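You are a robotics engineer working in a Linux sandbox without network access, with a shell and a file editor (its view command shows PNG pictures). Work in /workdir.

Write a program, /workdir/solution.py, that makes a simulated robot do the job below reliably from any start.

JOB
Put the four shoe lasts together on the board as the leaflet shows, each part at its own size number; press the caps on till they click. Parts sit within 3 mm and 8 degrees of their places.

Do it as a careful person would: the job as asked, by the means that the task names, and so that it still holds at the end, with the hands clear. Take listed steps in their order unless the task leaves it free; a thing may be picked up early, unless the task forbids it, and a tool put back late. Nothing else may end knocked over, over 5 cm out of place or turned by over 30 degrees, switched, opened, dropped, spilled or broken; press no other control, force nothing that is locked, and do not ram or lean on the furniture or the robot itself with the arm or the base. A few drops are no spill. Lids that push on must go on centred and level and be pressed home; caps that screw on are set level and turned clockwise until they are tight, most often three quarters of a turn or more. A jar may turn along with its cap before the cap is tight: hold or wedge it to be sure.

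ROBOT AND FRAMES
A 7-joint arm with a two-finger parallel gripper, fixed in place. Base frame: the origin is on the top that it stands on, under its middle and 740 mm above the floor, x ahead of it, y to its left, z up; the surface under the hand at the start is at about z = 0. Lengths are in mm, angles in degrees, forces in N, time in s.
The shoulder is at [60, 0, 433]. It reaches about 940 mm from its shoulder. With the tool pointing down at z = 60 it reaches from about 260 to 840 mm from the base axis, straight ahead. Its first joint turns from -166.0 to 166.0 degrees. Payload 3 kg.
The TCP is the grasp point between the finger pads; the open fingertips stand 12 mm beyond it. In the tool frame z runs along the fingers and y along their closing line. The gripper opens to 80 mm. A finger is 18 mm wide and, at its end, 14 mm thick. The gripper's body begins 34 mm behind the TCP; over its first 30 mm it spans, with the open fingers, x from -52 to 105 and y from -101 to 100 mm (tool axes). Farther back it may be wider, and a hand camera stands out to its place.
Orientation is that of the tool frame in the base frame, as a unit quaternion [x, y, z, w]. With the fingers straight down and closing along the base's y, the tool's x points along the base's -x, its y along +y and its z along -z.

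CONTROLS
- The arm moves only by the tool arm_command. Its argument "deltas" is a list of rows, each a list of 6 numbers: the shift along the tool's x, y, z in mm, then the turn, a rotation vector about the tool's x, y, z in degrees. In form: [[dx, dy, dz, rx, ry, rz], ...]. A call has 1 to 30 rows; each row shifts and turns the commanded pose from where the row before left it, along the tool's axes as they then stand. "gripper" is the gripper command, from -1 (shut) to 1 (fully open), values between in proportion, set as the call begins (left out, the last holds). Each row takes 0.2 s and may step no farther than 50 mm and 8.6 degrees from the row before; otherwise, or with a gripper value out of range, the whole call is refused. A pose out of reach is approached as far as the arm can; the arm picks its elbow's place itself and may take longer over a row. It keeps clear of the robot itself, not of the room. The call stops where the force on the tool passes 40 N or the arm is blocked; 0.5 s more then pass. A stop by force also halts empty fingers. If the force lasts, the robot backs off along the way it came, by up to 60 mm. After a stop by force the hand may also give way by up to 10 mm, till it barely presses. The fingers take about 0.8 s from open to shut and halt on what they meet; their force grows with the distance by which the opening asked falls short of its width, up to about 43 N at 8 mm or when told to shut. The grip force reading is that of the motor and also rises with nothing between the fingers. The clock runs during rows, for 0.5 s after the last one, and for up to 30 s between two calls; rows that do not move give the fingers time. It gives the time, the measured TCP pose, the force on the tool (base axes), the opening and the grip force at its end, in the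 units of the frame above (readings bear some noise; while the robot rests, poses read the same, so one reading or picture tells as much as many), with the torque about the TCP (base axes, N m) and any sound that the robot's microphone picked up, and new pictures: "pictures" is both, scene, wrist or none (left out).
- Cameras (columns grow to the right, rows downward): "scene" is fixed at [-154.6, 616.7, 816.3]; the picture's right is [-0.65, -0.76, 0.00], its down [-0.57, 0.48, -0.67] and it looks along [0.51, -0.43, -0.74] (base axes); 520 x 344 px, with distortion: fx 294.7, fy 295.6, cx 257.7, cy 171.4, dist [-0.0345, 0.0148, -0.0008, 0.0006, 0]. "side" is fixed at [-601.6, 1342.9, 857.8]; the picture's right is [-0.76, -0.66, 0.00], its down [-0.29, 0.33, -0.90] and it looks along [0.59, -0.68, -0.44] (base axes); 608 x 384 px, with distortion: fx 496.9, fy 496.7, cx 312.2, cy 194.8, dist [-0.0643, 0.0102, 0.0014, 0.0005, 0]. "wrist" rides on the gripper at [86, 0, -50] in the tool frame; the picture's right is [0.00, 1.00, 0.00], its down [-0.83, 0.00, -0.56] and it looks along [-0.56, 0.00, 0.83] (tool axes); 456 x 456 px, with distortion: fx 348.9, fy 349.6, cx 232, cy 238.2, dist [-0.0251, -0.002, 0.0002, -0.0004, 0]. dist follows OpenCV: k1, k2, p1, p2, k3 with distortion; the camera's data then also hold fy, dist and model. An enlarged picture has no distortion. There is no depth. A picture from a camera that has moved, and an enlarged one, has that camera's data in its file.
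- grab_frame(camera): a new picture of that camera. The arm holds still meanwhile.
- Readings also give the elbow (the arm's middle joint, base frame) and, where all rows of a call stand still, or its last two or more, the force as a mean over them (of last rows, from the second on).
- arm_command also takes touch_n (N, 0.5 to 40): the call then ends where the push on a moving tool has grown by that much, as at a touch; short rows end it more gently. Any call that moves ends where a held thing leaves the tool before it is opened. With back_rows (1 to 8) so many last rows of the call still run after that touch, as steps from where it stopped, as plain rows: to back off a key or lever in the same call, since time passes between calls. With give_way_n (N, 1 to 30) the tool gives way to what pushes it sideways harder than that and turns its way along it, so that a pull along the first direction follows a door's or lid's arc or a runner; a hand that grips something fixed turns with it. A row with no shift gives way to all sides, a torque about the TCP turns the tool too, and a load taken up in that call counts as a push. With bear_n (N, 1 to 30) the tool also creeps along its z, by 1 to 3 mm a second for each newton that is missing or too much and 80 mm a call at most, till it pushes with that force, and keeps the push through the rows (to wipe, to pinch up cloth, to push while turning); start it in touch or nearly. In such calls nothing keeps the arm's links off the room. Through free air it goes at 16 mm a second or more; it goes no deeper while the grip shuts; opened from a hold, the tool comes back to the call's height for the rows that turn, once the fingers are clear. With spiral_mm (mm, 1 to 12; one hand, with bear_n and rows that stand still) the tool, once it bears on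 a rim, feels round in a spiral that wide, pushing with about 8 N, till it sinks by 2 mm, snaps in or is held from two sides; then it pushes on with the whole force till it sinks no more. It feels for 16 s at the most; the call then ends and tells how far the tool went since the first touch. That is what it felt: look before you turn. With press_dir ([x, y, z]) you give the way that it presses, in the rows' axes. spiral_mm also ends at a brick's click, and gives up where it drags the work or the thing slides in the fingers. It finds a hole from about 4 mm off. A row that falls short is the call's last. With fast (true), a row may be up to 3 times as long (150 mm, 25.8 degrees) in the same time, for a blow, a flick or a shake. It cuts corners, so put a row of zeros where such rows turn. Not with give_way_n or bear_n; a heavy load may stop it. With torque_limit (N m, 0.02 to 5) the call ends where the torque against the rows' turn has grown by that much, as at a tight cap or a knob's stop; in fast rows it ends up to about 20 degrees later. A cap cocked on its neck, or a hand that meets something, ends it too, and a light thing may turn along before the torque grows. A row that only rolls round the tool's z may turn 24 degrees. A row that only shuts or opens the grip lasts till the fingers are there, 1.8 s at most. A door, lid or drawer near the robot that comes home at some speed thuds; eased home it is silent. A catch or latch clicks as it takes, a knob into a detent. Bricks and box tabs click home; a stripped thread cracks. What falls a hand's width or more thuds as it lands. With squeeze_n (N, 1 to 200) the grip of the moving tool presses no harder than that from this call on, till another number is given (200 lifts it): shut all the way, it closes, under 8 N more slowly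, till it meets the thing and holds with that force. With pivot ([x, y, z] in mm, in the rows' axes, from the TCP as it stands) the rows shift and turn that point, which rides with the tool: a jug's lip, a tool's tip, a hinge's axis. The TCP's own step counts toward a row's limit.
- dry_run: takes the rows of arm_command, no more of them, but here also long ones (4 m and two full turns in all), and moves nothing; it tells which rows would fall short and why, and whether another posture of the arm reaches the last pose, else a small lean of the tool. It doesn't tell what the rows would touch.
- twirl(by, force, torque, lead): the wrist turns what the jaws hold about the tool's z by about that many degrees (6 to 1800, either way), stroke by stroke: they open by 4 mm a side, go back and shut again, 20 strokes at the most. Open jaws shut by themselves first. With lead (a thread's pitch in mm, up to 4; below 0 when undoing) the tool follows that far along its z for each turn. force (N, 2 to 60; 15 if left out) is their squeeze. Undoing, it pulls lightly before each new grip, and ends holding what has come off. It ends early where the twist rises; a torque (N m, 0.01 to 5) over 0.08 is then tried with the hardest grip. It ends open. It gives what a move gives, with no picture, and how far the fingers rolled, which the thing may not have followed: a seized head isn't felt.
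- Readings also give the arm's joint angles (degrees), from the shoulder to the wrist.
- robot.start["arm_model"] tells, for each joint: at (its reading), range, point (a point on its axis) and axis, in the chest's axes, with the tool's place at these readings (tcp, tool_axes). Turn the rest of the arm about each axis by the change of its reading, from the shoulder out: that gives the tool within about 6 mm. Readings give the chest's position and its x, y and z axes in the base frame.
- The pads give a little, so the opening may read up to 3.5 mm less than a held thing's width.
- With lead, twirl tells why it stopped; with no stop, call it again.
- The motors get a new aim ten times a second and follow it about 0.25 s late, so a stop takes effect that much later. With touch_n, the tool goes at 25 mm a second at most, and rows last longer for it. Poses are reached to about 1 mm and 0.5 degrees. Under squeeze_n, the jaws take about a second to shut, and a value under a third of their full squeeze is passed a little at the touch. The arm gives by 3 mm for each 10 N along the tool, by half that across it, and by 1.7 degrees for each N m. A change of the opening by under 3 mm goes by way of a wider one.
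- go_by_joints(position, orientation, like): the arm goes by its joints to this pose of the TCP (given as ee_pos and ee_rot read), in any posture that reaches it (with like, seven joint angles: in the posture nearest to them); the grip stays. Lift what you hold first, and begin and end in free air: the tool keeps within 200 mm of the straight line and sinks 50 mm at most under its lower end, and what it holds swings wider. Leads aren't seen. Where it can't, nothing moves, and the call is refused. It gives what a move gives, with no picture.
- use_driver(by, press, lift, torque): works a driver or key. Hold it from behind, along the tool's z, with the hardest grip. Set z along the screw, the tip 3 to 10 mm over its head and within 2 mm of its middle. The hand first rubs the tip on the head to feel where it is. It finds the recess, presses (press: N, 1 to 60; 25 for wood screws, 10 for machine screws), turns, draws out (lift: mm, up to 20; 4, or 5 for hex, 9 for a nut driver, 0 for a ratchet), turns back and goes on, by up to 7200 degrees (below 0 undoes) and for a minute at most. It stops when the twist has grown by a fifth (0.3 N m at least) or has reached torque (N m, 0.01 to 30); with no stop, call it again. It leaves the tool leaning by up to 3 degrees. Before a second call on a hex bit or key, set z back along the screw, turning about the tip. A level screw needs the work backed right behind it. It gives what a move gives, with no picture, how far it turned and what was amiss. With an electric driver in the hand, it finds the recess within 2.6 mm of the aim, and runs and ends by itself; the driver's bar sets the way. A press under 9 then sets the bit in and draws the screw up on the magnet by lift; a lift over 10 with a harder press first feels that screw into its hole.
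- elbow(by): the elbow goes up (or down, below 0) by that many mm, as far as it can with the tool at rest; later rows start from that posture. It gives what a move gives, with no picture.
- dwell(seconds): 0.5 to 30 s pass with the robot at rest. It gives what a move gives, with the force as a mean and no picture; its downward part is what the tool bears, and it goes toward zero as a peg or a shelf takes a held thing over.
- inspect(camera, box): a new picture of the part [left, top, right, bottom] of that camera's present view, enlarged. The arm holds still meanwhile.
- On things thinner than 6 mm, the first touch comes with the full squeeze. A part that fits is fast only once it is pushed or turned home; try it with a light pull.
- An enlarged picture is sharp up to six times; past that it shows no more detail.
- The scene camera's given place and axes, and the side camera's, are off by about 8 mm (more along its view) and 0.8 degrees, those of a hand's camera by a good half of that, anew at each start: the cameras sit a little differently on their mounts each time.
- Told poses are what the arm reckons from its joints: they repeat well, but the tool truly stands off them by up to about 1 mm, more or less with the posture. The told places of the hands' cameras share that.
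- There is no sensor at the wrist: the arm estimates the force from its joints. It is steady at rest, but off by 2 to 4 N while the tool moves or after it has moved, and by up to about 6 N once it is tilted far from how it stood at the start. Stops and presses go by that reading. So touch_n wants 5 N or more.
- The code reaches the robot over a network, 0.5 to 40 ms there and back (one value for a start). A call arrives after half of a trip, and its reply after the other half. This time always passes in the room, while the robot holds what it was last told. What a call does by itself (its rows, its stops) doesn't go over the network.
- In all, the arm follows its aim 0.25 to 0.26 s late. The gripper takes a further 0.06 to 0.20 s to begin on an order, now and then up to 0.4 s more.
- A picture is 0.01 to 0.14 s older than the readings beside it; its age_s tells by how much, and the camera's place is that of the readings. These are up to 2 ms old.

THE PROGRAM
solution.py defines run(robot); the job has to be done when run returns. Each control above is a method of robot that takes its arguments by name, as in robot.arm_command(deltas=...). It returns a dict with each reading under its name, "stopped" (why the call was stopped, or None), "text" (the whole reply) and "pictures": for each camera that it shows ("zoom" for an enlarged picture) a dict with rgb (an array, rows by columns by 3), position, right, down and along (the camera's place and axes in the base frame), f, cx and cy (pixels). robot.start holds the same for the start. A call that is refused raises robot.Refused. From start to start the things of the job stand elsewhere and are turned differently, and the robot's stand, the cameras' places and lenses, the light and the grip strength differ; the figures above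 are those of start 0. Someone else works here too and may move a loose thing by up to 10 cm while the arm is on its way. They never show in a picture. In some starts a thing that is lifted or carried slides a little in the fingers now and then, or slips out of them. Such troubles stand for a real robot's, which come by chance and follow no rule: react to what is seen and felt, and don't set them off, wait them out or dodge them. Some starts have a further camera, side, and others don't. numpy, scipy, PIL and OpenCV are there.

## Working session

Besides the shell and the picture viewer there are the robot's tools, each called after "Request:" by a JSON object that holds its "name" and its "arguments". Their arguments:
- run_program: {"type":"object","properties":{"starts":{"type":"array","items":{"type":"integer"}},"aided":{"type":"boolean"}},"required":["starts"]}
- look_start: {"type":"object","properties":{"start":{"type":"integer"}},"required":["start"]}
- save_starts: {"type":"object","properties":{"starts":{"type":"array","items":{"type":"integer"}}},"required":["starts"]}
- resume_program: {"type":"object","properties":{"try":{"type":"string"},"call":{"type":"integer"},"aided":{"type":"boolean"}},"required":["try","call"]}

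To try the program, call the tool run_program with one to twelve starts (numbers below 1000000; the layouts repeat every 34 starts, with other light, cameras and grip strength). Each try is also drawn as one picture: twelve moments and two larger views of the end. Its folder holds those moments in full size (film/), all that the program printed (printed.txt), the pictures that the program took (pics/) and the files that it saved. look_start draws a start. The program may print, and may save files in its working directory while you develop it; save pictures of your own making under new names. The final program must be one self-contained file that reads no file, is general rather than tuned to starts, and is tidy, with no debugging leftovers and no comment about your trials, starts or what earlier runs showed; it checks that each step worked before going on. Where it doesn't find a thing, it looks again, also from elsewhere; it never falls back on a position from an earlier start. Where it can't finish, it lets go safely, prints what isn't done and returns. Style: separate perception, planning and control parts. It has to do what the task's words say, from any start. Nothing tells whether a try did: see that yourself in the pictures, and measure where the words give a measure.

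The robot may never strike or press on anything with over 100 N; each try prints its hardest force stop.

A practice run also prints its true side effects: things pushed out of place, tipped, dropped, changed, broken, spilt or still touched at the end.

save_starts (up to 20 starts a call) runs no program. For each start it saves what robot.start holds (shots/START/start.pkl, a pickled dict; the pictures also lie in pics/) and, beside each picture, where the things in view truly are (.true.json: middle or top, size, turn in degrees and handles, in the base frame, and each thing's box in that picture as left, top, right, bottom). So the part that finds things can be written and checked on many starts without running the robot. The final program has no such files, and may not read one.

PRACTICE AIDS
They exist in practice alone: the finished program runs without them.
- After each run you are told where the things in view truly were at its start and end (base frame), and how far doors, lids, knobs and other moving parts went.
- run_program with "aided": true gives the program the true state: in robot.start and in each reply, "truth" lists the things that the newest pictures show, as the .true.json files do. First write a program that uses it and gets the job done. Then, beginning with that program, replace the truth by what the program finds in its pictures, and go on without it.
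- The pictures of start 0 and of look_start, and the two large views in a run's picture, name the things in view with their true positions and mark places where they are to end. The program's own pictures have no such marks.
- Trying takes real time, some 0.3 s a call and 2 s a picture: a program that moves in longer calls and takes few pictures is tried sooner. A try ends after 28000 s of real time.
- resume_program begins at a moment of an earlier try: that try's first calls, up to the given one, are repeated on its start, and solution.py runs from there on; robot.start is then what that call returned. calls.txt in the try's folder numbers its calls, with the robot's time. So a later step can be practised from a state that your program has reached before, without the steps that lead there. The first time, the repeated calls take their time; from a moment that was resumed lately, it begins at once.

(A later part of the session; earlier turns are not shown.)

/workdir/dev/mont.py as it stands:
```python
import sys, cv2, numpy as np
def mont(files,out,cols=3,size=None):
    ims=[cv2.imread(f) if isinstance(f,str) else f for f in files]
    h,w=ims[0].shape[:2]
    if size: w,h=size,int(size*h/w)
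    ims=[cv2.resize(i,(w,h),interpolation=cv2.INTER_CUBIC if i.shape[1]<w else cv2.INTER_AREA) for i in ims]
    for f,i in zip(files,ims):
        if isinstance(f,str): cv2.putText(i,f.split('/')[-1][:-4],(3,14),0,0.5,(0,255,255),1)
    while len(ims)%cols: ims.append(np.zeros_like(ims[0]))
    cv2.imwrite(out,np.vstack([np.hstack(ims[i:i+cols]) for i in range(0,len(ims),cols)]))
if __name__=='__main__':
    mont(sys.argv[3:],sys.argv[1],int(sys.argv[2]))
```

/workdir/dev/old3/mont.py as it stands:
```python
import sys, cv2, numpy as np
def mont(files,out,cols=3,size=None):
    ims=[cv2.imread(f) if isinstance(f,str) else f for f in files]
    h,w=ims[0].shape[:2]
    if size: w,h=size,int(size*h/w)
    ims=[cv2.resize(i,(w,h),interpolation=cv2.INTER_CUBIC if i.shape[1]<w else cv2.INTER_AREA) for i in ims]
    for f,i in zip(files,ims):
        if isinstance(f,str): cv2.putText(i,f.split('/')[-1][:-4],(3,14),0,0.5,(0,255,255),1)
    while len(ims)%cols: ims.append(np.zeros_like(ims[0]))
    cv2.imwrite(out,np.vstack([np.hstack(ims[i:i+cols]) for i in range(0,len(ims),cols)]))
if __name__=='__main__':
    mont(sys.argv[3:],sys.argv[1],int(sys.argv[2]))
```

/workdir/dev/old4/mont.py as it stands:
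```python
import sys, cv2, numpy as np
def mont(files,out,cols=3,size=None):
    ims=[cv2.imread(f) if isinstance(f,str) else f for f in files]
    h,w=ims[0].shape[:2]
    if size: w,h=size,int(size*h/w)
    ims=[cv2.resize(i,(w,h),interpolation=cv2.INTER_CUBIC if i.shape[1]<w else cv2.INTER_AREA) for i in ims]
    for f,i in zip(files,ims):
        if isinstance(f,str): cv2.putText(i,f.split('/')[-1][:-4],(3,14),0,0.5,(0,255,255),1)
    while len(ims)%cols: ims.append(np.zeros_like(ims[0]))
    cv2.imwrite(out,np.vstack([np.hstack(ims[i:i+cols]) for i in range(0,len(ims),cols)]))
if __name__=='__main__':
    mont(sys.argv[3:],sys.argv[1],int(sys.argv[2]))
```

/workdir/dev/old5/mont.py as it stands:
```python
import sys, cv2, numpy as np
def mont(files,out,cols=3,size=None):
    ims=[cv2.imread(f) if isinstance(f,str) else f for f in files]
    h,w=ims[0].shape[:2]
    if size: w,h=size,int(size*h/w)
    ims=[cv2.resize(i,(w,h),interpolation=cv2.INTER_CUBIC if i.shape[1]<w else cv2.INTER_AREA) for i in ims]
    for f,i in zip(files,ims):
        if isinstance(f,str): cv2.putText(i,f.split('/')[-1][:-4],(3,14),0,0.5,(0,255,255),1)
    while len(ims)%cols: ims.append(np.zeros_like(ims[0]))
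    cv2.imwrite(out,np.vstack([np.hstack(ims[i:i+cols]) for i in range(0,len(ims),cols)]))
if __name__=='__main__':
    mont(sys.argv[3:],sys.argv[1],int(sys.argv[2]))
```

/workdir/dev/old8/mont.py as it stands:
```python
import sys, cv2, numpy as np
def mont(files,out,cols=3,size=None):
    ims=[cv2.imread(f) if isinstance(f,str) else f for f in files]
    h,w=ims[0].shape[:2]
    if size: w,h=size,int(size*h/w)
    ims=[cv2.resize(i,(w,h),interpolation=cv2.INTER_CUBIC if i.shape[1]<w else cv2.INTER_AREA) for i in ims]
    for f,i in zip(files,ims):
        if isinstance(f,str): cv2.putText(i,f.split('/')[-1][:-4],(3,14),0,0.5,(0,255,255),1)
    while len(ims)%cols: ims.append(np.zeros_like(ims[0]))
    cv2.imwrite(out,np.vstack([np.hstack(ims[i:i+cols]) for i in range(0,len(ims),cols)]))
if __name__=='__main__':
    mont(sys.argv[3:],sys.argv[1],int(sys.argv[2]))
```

```bash
cd /workdir; python dev/mont.py /tmp/m3443.png 4 runs/045_start3443/pics/703_wrist.png runs/045_start3443/pics/706_wrist.png runs/045_start3443/pics/709_wrist.png runs/045_start3443/pics/712_wrist.png
cat > dev/endcheck45.py <<'EOF'
import numpy as np
N=None
D={
3435:(-90,[(338,318,-90),(272,319,-90),(340,226,-89),(268,227,-90),(344,134,-90),(264,135,-90),(346,42,-90),(259,43,-90)],[(343,318),(346,226),(350,134),(353,42)]),
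3436:(-45,[(155,393,-45),(109,347,-45),(222,330,-45),(170,280,-45),(290,267,-45),(232,212,-45),(356,204,-45),(295,144,-45)],[(159,397),(226,334),(294,272),(361,209)]),
3437:(-90,[(338,118,-90),(272,118,-90),(340,26,-90),(269,27,-90),(343,-66,-90),(263,-65,-90),(346,-158,-90),(260,-157,-90)],[(343,118),(346,26),(350,-66),(353,-158)]),
3438:(-90,[(388,68,-89),(321,69,-90),(390,-24,-90),(319,-23,-90),(393,-116,-91),(314,-115,-90),(397,-208,-89),(309,-207,-90)],[(394,68),(396,-24),(400,-116),(404,-208)]),
3439:(-90,[(388,268,-91),(322,270,-90),(390,176,-90),(318,177,-90),(394,84,-90),(314,84,-89),(396,-8,-90),(311,-7,-90)],[(394,268),(396,176),(400,84),(403,-8)]),
3440:(-90,[(388,68,-90),(323,69,-89),(391,-24,-90),(319,-22,-90),(394,-116,-90),(314,-114,-90),(396,-208,-89),(310,-208,-89)],[(394,68),(397,-24),(400,-116),(403,-208)]),
3441:(-90,[(388,168,-90),(321,169,-90),(390,76,-90),(317,77,-90),(393,-16,-90),(313,-15,-90),(396,-108,-90),(310,-106,-90)],[(393,168),(396,76),(400,-16),(403,-108)]),
3442:(-45,[(226,323,-45),(178,276,-45),(293,259,-46),(240,208,-45),(360,196,-46),(303,142,-45),(428,133,-45),(366,74,-45)],[(230,327),(298,263),(365,201),(433,138)]),
3443:(-45,[(226,323,-45),N,(294,259,-44),(242,208,-45),(361,196,-45),(303,141,-45),(427,133,-45),(366,73,-46)],[(230,326),(298,263),(365,201),(432,138)]),
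3444:(-90,[(388,268,-89),(322,269,-90),(390,176,-89),(318,176,-90),(393,84,-90),(314,84,-89),(396,-8,-90),(310,-7,-90)],[(393,268),(396,176),(400,84),(403,-8)]),
3445:(-135,[(464,-84,-135),(417,-37,-135),(401,-152,-135),(350,-99,-135),(338,-218,-135),(282,-161,-135),(275,-285,-135),(215,-224,-135)],[(468,-88),(406,-156),(342,-223),(280,-290)]),
3446:(-90,[(338,218,-89),(272,218,-89),(340,126,-89),(268,127,-90),(344,34,-90),(265,35,-90),(346,-58,-90),(260,-57,-90)],[(343,218),(346,126),(350,34),(353,-58)]),
}
EOF
sed -n '/^S=(21/,$p' dev/endcheck.py >> dev/endcheck45.py; python dev/endcheck45.py
```

```text
3435 board [309.6 180. ] worst part 1.1 mm, 1 deg worst cap 0.4
3436 board [232.8 275.8] worst part 1.2 mm, 0 deg worst cap 0.5
3437 board [309.6 -20. ] worst part 1.1 mm, 0 deg worst cap 0.4
3438 board [360.1 -70. ] worst part 1.6 mm, 1 deg worst cap 0.9
3439 board [359.8 130. ] worst part 1.2 mm, 1 deg worst cap 0.6
3440 board [360.1 -70. ] worst part 1.3 mm, 1 deg worst cap 0.3
3441 board [359.6  30. ] worst part 1.1 mm, 0 deg worst cap 0.4
3442 board [304.3 205.1] worst part 2.0 mm, 1 deg worst cap 0.8
3443 board [304.1 204.8] worst part 1.0 mm, 1 deg worst cap 0.6
3444 board [359.6 130. ] worst part 1.1 mm, 1 deg worst cap 0.4
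3445 board [ 346.8 -162.1] worst part 1.7 mm, 0 deg worst cap 0.7
3446 board [309.6  80. ] worst part 1.1 mm, 1 deg worst cap 0.4
```

View /tmp/m3443.png

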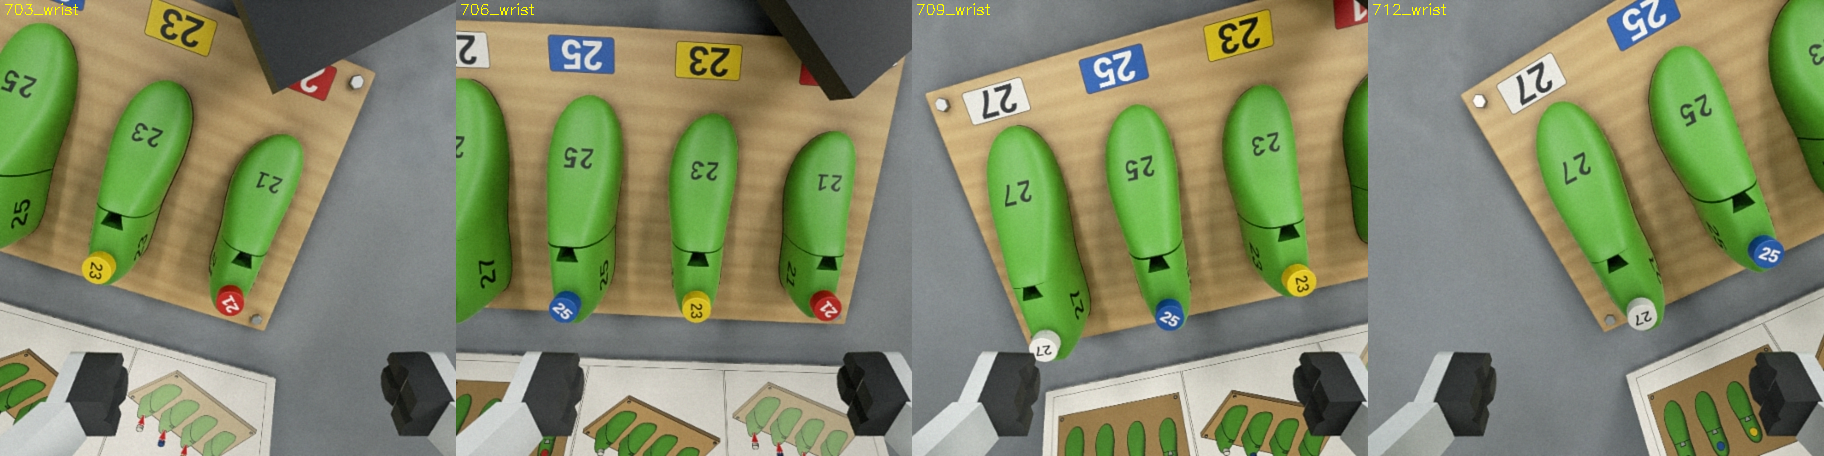

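Request:
{"name": "run_program", "arguments": {"starts": [3447,3448,3449,3450,3451,3452,3453,3454,3455,3456,3457]}}

```text
start 3447: the program ran to its end; ended at 475 s after 428 calls; force stops 0; side effects: none; picture: runs/046_start3447/film.png
truly, at the start (base frame, mm): heel block middle [239.0, -340.0, 30.0], turned -21.0 degrees; last forepart middle [620.0, 320.0, 25.0], turned -83.0 degrees; heel block middle [256.0, 503.0, 32.0], turned 51.0 degrees; last forepart middle [461.0, -368.0, 27.0], turned 93.0 degrees; heel block middle [255.0, -466.0, 33.0], turned -71.0 degrees; last forepart middle [87.0, 415.0, 28.0], turned 129.0 degrees; heel block middle [187.0, 268.0, 35.0], turned 34.0 degrees; last forepart middle [322.0, -258.0, 30.0], turned -88.0 degrees; size cap middle [510.0, 335.0, 6.0], turned -20.0 degrees; size cap middle [327.0, -331.0, 6.0], turned -54.0 degrees; size cap middle [372.0, -328.0, 6.0], turned -82.0 degrees; size cap middle [449.0, 408.0, 6.0], turned 43.0 degrees; leaflet middle [578.0, 1.0, 133.0], turned -87.0 degrees
truly, at the end (base frame, mm): heel block middle [388.0, 168.0, 44.0], turned -90.0 degrees; last forepart middle [323.0, 169.0, 39.0], turned -90.0 degrees; heel block middle [391.0, 76.0, 46.0], turned -90.0 degrees; last forepart middle [317.0, 77.0, 41.0], turned -90.0 degrees; heel block middle [394.0, -16.0, 47.0], turned -90.0 degrees; last forepart middle [315.0, -15.0, 42.0], turned -90.0 degrees; heel block middle [397.0, -108.0, 49.0], turned -90.0 degrees; last forepart middle [311.0, -107.0, 44.0], turned -90.0 degrees; size cap middle [394.0, 168.0, 75.0], turned -151.0 degrees; size cap middle [397.0, 76.0, 78.0], turned -14.0 degrees; size cap middle [400.0, -16.0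, 81.0], turned -103.0 degrees; size cap middle [404.0, -108.0, 84.0], turned -17.0 degrees; leaflet middle [578.0, 1.0, 133.0], turned -87.0 degrees
heel 27: it is not between the fingers
All four lasts are together.

start 3448: the program ran to its end; ended at 388 s after 346 calls; force stops 0; side effects: none; picture: runs/046_start3448/film.png
truly, at the start (base frame, mm): heel block middle [294.0, -295.0, 30.0], turned -69.0 degrees; last forepart middle [357.0, 317.0, 25.0], turned 26.0 degrees; heel block middle [413.0, 448.0, 32.0], turned 42.0 degrees; last forepart middle [433.0, -300.0, 27.0], turned -5.0 degrees; heel block middle [341.0, -414.0, 33.0], turned 168.0 degrees; last forepart middle [241.0, 294.0, 28.0], turned -2.0 degrees; heel block middle [164.0, 476.0, 35.0], turned -117.0 degrees; last forepart middle [540.0, -449.0, 30.0], turned 162.0 degrees; size cap middle [314.0, 400.0, 6.0], turned 13.0 degrees; size cap middle [32.0, -327.0, 6.0], turned 106.0 degrees; size cap middle [179.0, -465.0, 6.0], turned 95.0 degrees; size cap middle [491.0, 237.0, 6.0], turned 165.0 degrees; leaflet middle [598.0, -18.0, 133.0], turned -90.0 degrees
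truly, at the end (base frame, mm): heel block middle [388.0, 118.0, 44.0], turned -90.0 degrees; last forepart middle [322.0, 119.0, 39.0], turned -90.0 degrees; heel block middle [391.0, 26.0, 46.0], turned -90.0 degrees; last forepart middle [319.0, 27.0, 41.0], turned -90.0 degrees; heel block middle [393.0, -66.0, 47.0], turned -91.0 degrees; last forepart middle [314.0, -64.0, 42.0], turned -90.0 degrees; heel block middle [396.0, -158.0, 49.0], turned -90.0 degrees; last forepart middle [310.0, -157.0, 44.0], turned -90.0 degrees; size cap middle [393.0, 118.0, 75.0], turned -118.0 degrees; size cap middle [397.0, 26.0, 78.0], turned 46.0 degrees; size cap middle [400.0, -66.0, 81.0], turned 175.0 degrees; size cap middle [403.0, -158.0, 84.0], turned -144.0 degrees; leaflet middle [598.0, -18.0, 133.0], turned -90.0 degrees
All four lasts are together.

start 3449: the program ran to its end; ended at 482 s after 396 calls; force stops 0; side effects: none; picture: runs/046_start3449/film.png
truly, at the start (base frame, mm): heel block middle [195.0, -246.0, 30.0], turned -175.0 degrees; last forepart middle [255.0, 297.0, 25.0], turned 162.0 degrees; heel block middle [405.0, 310.0, 32.0], turned 162.0 degrees; last forepart middle [449.0, -311.0, 27.0], turned -81.0 degrees; heel block middle [337.0, -473.0, 33.0], turned 104.0 degrees; last forepart middle [494.0, 449.0, 28.0], turned -46.0 degrees; heel block middle [261.0, 477.0, 35.0], turned 131.0 degrees; last forepart middle [405.0, -223.0, 30.0], turned -88.0 degrees; size cap middle [155.0, 224.0, 6.0], turned -42.0 degrees; size cap middle [275.0, -312.0, 6.0], turned 148.0 degrees; size cap middle [312.0, -207.0, 6.0], turned 3.0 degrees; size cap middle [178.0, 309.0, 6.0], turned -115.0 degrees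; leaflet middle [598.0, 15.0, 133.0], turned -91.0 degrees
truly, at the end (base frame, mm): heel block middle [388.0, 168.0, 44.0], turned -90.0 degrees; last forepart middle [322.0, 169.0, 39.0], turned -90.0 degrees; heel block middle [390.0, 76.0, 46.0], turned -90.0 degrees; last forepart middle [317.0, 77.0, 41.0], turned -90.0 degrees; heel block middle [393.0, -16.0, 47.0], turned -90.0 degrees; last forepart middle [314.0, -15.0, 42.0], turned -90.0 degrees; heel block middle [396.0, -108.0, 49.0], turned -90.0 degrees; last forepart middle [310.0, -106.0, 44.0], turned -90.0 degrees; size cap middle [393.0, 168.0, 75.0], turned -56.0 degrees; size cap middle [396.0, 76.0, 78.0], turned 129.0 degrees; size cap middle [400.0, -16.0, 81.0], turned -56.0 degrees; size cap middle [403.0, -108.0, 84.0], turned 15.0 degrees; leaflet middle [598.0, 15.0, 133.0], turned -91.0 degrees
All four lasts are together.

start 3450: the program ran to its end; ended at 434 s after 362 calls; force stops 0; side effects: none; picture: runs/046_start3450/film.png
truly, at the start (base frame, mm): heel block middle [176.0, -348.0, 30.0], turned -106.0 degrees; last forepart middle [154.0, 407.0, 25.0], turned 73.0 degrees; heel block middle [352.0, 366.0, 32.0], turned -129.0 degrees; last forepart middle [64.0, -304.0, 27.0], turned -52.0 degrees; heel block middle [510.0, -419.0, 33.0], turned 76.0 degrees; last forepart middle [275.0, 505.0, 28.0], turned -92.0 degrees; heel block middle [466.0, 383.0, 35.0], turned -105.0 degrees; last forepart middle [310.0, -319.0, 30.0], turned -63.0 degrees; size cap middle [177.0, 280.0, 6.0], turned -14.0 degrees; size cap middle [302.0, -207.0, 6.0], turned -37.0 degrees; size cap middle [423.0, -259.0, 6.0], turned 122.0 degrees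; size cap middle [333.0, 267.0, 6.0], turned 139.0 degrees; leaflet middle [544.0, 17.0, 133.0], turned -91.0 degrees
truly, at the end (base frame, mm): heel block middle [338.0, 168.0, 44.0], turned -90.0 degrees; last forepart middle [273.0, 169.0, 39.0], turned -90.0 degrees; heel block middle [340.0, 76.0, 46.0], turned -90.0 degrees; last forepart middle [268.0, 77.0, 41.0], turned -90.0 degrees; heel block middle [343.0, -16.0, 47.0], turned -90.0 degrees; last forepart middle [264.0, -14.0, 42.0], turned -90.0 degrees; heel block middle [346.0, -108.0, 49.0], turned -90.0 degrees; last forepart middle [261.0, -106.0, 44.0], turned -91.0 degrees; size cap middle [344.0, 168.0, 75.0], turned 167.0 degrees; size cap middle [346.0, 76.0, 78.0], turned 15.0 degrees; size cap middle [350.0, -16.0, 81.0], turned 81.0 degrees; size cap middle [353.0, -108.0, 84.0], turned 99.0 degrees; leaflet middle [544.0, 17.0, 133.0], turned -91.0 degrees
All four lasts are together.

start 3451: the program ran to its end; ended at 458 s after 392 calls; force stops 0; side effects: none; picture: runs/046_start3451/film.png
truly, at the start (base frame, mm): heel block middle [138.0, -425.0, 30.0], turned 80.0 degrees; last forepart middle [410.0, 182.0, 25.0], turned -50.0 degrees; heel block middle [199.0, 224.0, 32.0], turned 143.0 degrees; last forepart middle [416.0, -465.0, 27.0], turned -164.0 degrees; heel block middle [518.0, -397.0, 33.0], turned 145.0 degrees; last forepart middle [411.0, 315.0, 28.0], turned -166.0 degrees; heel block middle [228.0, 351.0, 35.0], turned -12.0 degrees; last forepart middle [305.0, -361.0, 30.0], turned 168.0 degrees; size cap middle [169.0, 151.0, 6.0], turned -140.0 degrees; size cap middle [317.0, -599.0, 6.0], turned -32.0 degrees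; size cap middle [197.0, -364.0, 6.0], turned 94.0 degrees; size cap middle [284.0, 233.0, 6.0], turned -103.0 degrees
truly, at the end (base frame, mm): heel block middle [388.0, 68.0, 44.0], turned -90.0 degrees; last forepart middle [323.0, 69.0, 39.0], turned -90.0 degrees; heel block middle [391.0, -24.0, 46.0], turned -90.0 degrees; last forepart middle [318.0, -23.0, 41.0], turned -90.0 degrees; heel block middle [393.0, -116.0, 47.0], turned -90.0 degrees; last forepart middle [314.0, -115.0, 42.0], turned -90.0 degrees; heel block middle [396.0, -208.0, 49.0], turned -90.0 degrees; last forepart middle [310.0, -207.0, 44.0], turned -90.0 degrees; size cap middle [393.0, 68.0, 75.0], turned -32.0 degrees; size cap middle [397.0, -24.0, 78.0], turned -43.0 degrees; size cap middle [400.0, -116.0, 81.0], turned -136.0 degrees; size cap middle [403.0, -208.0, 84.0], turned 97.0 degrees; leaflet middle [573.0, -101.0, 133.0], turned -93.0 degrees
All four lasts are together.

start 3452: the program ran to its end; ended at 527 s after 439 calls; force stops 0; side effects: none; picture: runs/046_start3452/film.png
truly, at the start (base frame, mm): heel block middle [300.0, -593.0, 30.0], turned 98.0 degrees; last forepart middle [342.0, 276.0, 25.0], turned 26.0 degrees; heel block middle [220.0, 237.0, 32.0], turned 20.0 degrees; last forepart middle [196.0, -339.0, 27.0], turned 69.0 degrees; heel block middle [406.0, -348.0, 33.0], turned -68.0 degrees; last forepart middle [614.0, 253.0, 28.0], turned 78.0 degrees; heel block middle [216.0, 386.0, 35.0], turned 157.0 degrees; last forepart middle [472.0, -446.0, 30.0], turned 111.0 degrees; size cap middle [156.0, 74.0, 6.0], turned -70.0 degrees; size cap middle [299.0, -331.0, 6.0], turned -124.0 degrees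; size cap middle [62.0, -359.0, 6.0], turned 58.0 degrees; size cap middle [498.0, 298.0, 6.0], turned -159.0 degrees
truly, at the end (base frame, mm): heel block middle [388.0, 68.0, 44.0], turned -90.0 degrees; last forepart middle [321.0, 69.0, 39.0], turned -90.0 degrees; heel block middle [390.0, -24.0, 46.0], turned -90.0 degrees; last forepart middle [318.0, -22.0, 41.0], turned -90.0 degrees; heel block middle [393.0, -116.0, 47.0], turned -90.0 degrees; last forepart middle [314.0, -115.0, 42.0], turned -89.0 degrees; heel block middle [396.0, -208.0, 49.0], turned -90.0 degrees; last forepart middle [310.0, -206.0, 44.0], turned -90.0 degrees; size cap middle [394.0, 68.0, 75.0], turned 97.0 degrees; size cap middle [396.0, -24.0, 78.0], turned 175.0 degrees; size cap middle [400.0, -116.0, 81.0], turned -111.0 degrees; size cap middle [403.0, -208.0, 84.0], turned -148.0 degrees; leaflet middle [577.0, -95.0, 133.0], turned -89.0 degrees
All four lasts are together.

start 3453: the program ran to its end; ended at 409 s after 357 calls; force stops 0; side effects: none; picture: runs/046_start3453/film.png
truly, at the start (base frame, mm): heel block middle [240.0, -183.0, 30.0], turned 147.0 degrees; last forepart middle [498.0, 552.0, 25.0], turned -112.0 degrees; heel block middle [63.0, 451.0, 32.0], turned 160.0 degrees; last forepart middle [380.0, -205.0, 27.0], turned -122.0 degrees; heel block middle [284.0, -390.0, 33.0], turned -18.0 degrees; last forepart middle [384.0, 435.0, 28.0], turned -20.0 degrees; heel block middle [171.0, 354.0, 35.0], turned 97.0 degrees; last forepart middle [481.0, -357.0, 30.0], turned 161.0 degrees; size cap middle [251.0, 417.0, 6.0], turned -2.0 degrees; size cap middle [168.0, -297.0, 6.0], turned -171.0 degrees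; size cap middle [300.0, -120.0, 6.0], turned -152.0 degrees; size cap middle [519.0, 404.0, 6.0], turned 82.0 degrees; leaflet middle [603.0, 45.0, 133.0], turned -90.0 degrees
truly, at the end (base frame, mm): heel block middle [388.0, 268.0, 44.0], turned -90.0 degrees; last forepart middle [322.0, 269.0, 39.0], turned -90.0 degrees; heel block middle [390.0, 176.0, 46.0], turned -90.0 degrees; last forepart middle [317.0, 177.0, 41.0], turned -90.0 degrees; heel block middle [394.0, 84.0, 47.0], turned -90.0 degrees; last forepart middle [313.0, 85.0, 42.0], turned -90.0 degrees; heel block middle [396.0, -8.0, 49.0], turned -90.0 degrees; last forepart middle [310.0, -7.0, 44.0], turned -90.0 degrees; size cap middle [394.0, 268.0, 75.0], turned -62.0 degrees; size cap middle [396.0, 176.0, 78.0], turned 179.0 degrees; size cap middle [400.0, 84.0, 81.0], turned 78.0 degrees; size cap middle [403.0, -8.0, 84.0], turned 22.0 degrees; leaflet middle [603.0, 45.0, 133.0], turned -90.0 degrees
All four lasts are together.

start 3454: the program ran to its end; ended at 479 s after 406 calls; force stops 0; side effects: none; picture: runs/046_start3454/film.png
truly, at the start (base frame, mm): heel block middle [344.0, -240.0, 30.0], turned -110.0 degrees; last forepart middle [591.0, 594.0, 25.0], turned 88.0 degrees; heel block middle [216.0, 651.0, 32.0], turned -112.0 degrees; last forepart middle [493.0, -260.0, 27.0], turned 53.0 degrees; heel block middle [180.0, -245.0, 33.0], turned -171.0 degrees; last forepart middle [598.0, 411.0, 28.0], turned -74.0 degrees; heel block middle [179.0, 527.0, 35.0], turned -118.0 degrees; last forepart middle [411.0, -124.0, 30.0], turned -111.0 degrees; size cap middle [281.0, 443.0, 6.0], turned -121.0 degrees; size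 cap middle [417.0, 466.0, 6.0], turned -166.0 degrees; leaflet middle [591.0, 130.0, 133.0], turned -90.0 degrees
truly, at the end (base frame, mm): heel block middle [388.0, 268.0, 44.0], turned -90.0 degrees; last forepart middle [323.0, 269.0, 39.0], turned -90.0 degrees; heel block middle [391.0, 176.0, 46.0], turned -91.0 degrees; last forepart middle [317.0, 178.0, 41.0], turned -90.0 degrees; heel block middle [393.0, 84.0, 47.0], turned -90.0 degrees; last forepart middle [314.0, 85.0, 42.0], turned -90.0 degrees; heel block middle [396.0, -8.0, 49.0], turned -90.0 degrees; last forepart middle [311.0, -7.0, 44.0], turned -90.0 degrees; size cap middle [393.0, 268.0, 75.0], turned 109.0 degrees; size cap middle [397.0, 176.0, 78.0], turned 105.0 degrees; size cap middle [400.0, 84.0, 81.0], turned 93.0 degrees; size cap middle [403.0, -8.0, 84.0], turned 60.0 degrees; leaflet middle [591.0, 130.0, 133.0], turned -90.0 degrees
cap 27: the fingers did not close on it
All four lasts are together.

start 3455: the program ran to its end; ended at 448 s after 407 calls; force stops 0; side effects: none; picture: runs/046_start3455/film.png
truly, at the start (base frame, mm): heel block middle [480.0, -341.0, 30.0], turned 156.0 degrees; last forepart middle [323.0, 322.0, 25.0], turned 167.0 degrees; heel block middle [507.0, 302.0, 32.0], turned -124.0 degrees; last forepart middle [186.0, -422.0, 27.0], turned -53.0 degrees; heel block middle [270.0, -316.0, 33.0], turned -127.0 degrees; last forepart middle [277.0, 500.0, 28.0], turned 10.0 degrees; heel block middle [168.0, 291.0, 35.0], turned 45.0 degrees; last forepart middle [389.0, -248.0, 30.0], turned 169.0 degrees; size cap middle [419.0, 458.0, 6.0], turned 40.0 degrees; size cap middle [306.0, -224.0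, 6.0], turned -160.0 degrees; size cap middle [393.0, -517.0, 6.0], turned 169.0 degrees; size cap middle [359.0, 435.0, 6.0], turned 77.0 degrees; leaflet middle [589.0, 25.0, 133.0], turned -91.0 degrees
truly, at the end (base frame, mm): heel block middle [388.0, 168.0, 44.0], turned -89.0 degrees; last forepart middle [322.0, 169.0, 39.0], turned -89.0 degrees; heel block middle [390.0, 76.0, 46.0], turned -91.0 degrees; last forepart middle [318.0, 77.0, 41.0], turned -89.0 degrees; heel block middle [393.0, -16.0, 47.0], turned -90.0 degrees; last forepart middle [314.0, -16.0, 42.0], turned -89.0 degrees; heel block middle [396.0, -108.0, 49.0], turned -89.0 degrees; last forepart middle [309.0, -108.0, 44.0], turned -89.0 degrees; size cap middle [393.0, 168.0, 75.0], turned -19.0 degrees; size cap middle [396.0, 76.0, 78.0], turned -120.0 degrees; size cap middle [400.0, -16.0, 81.0], turned 120.0 degrees; size cap middle [403.0, -108.0, 84.0], turned 119.0 degrees; leaflet middle [589.0, 25.0, 133.0], turned -91.0 degrees
heel 21: it is no longer where it was
forepart 21: it has shifted in the fingers
All four lasts are together.

start 3456: the program ran to its end; ended at 440 s after 381 calls; force stops 0; side effects: none; picture: runs/046_start3456/film.png
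truly, at the start (base frame, mm): heel block middle [205.0, -243.0, 30.0], turned 45.0 degrees; last forepart middle [293.0, 314.0, 25.0], turned 159.0 degrees; heel block middle [440.0, 425.0, 32.0], turned -29.0 degrees; last forepart middle [621.0, -317.0, 27.0], turned 22.0 degrees; heel block middle [440.0, -489.0, 33.0], turned -4.0 degrees; last forepart middle [208.0, 507.0, 28.0], turned 159.0 degrees; heel block middle [104.0, 405.0, 35.0], turned 50.0 degrees; last forepart middle [378.0, -230.0, 30.0], turned -89.0 degrees; size cap middle [177.0, 250.0, 6.0], turned 37.0 degrees; size cap middle [527.0, -219.0, 6.0], turned -71.0 degrees; size cap middle [521.0, -259.0, 6.0], turned 174.0 degrees; size cap middle [531.0, 506.0, 6.0], turned -56.0 degrees; leaflet middle [568.0, 61.0, 133.0], turned -88.0 degrees
truly, at the end (base frame, mm): heel block middle [388.0, 168.0, 44.0], turned -90.0 degrees; last forepart middle [322.0, 169.0, 39.0], turned -90.0 degrees; heel block middle [390.0, 76.0, 46.0], turned -90.0 degrees; last forepart middle [317.0, 77.0, 41.0], turned -90.0 degrees; heel block middle [393.0, -16.0, 47.0], turned -90.0 degrees; last forepart middle [314.0, -15.0, 42.0], turned -90.0 degrees; heel block middle [396.0, -108.0, 49.0], turned -90.0 degrees; last forepart middle [310.0, -108.0, 44.0], turned -89.0 degrees; size cap middle [393.0, 168.0, 75.0], turned 126.0 degrees; size cap middle [396.0, 76.0, 78.0], turned -141.0 degrees; size cap middle [400.0, -16.0, 81.0], turned 14.0 degrees; size cap middle [403.0, -108.0, 84.0], turned 144.0 degrees; leaflet middle [568.0, 61.0, 133.0], turned -88.0 degrees
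forepart 23: something is in the way
All four lasts are together.

start 3457: the program ran to its end; ended at 531 s after 429 calls; force stops 0; side effects: none; picture: runs/046_start3457/film.png
truly, at the start (base frame, mm): heel block middle [13.0, -284.0, 30.0], turned 17.0 degrees; last forepart middle [525.0, 90.0, 25.0], turned -64.0 degrees; heel block middle [584.0, 17.0, 32.0], turned -5.0 degrees; last forepart middle [150.0, -461.0, 27.0], turned 81.0 degrees; heel block middle [-78.0, -483.0, 33.0], turned -138.0 degrees; last forepart middle [721.0, -82.0, 28.0], turned 9.0 degrees; heel block middle [588.0, 180.0, 35.0], turned 60.0 degrees; last forepart middle [29.0, -566.0, 30.0], turned -14.0 degrees; size cap middle [415.0, 117.0, 6.0], turned 26.0 degrees; size cap middle [69.0, -245.0, 6.0], turned -116.0 degrees; size cap middle [140.0, -320.0, 6.0], turned 104.0 degrees; size cap middle [678.0, 265.0, 6.0], turned -57.0 degrees; leaflet middle [497.0, -322.0, 133.0], turned -136.0 degrees
truly, at the end (base frame, mm): heel block middle [464.0, -85.0, 44.0], turned -135.0 degrees; last forepart middle [418.0, -37.0, 39.0], turned -135.0 degrees; heel block middle [401.0, -152.0, 46.0], turned -135.0 degrees; last forepart middle [350.0, -100.0, 41.0], turned -135.0 degrees; heel block middle [337.0, -218.0, 47.0], turned -136.0 degrees; last forepart middle [282.0, -162.0, 42.0], turned -135.0 degrees; heel block middle [274.0, -286.0, 49.0], turned -135.0 degrees; last forepart middle [214.0, -224.0, 44.0], turned -135.0 degrees; size cap middle [468.0, -89.0, 75.0], turned 50.0 degrees; size cap middle [405.0, -156.0, 78.0], turned 128.0 degrees; size cap middle [342.0, -223.0, 81.0], turned -12.0 degrees; size cap middle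 [279.0, -291.0, 84.0], turned 98.0 degrees; leaflet middle [497.0, -322.0, 133.0], turned -137.0 degrees
heel 23: the arm stopped: stopped in row 1: the held thing left the tool; the commanded pose is now the measured one
cap 27: it does not lie as it seemed to
All four lasts are together.
```

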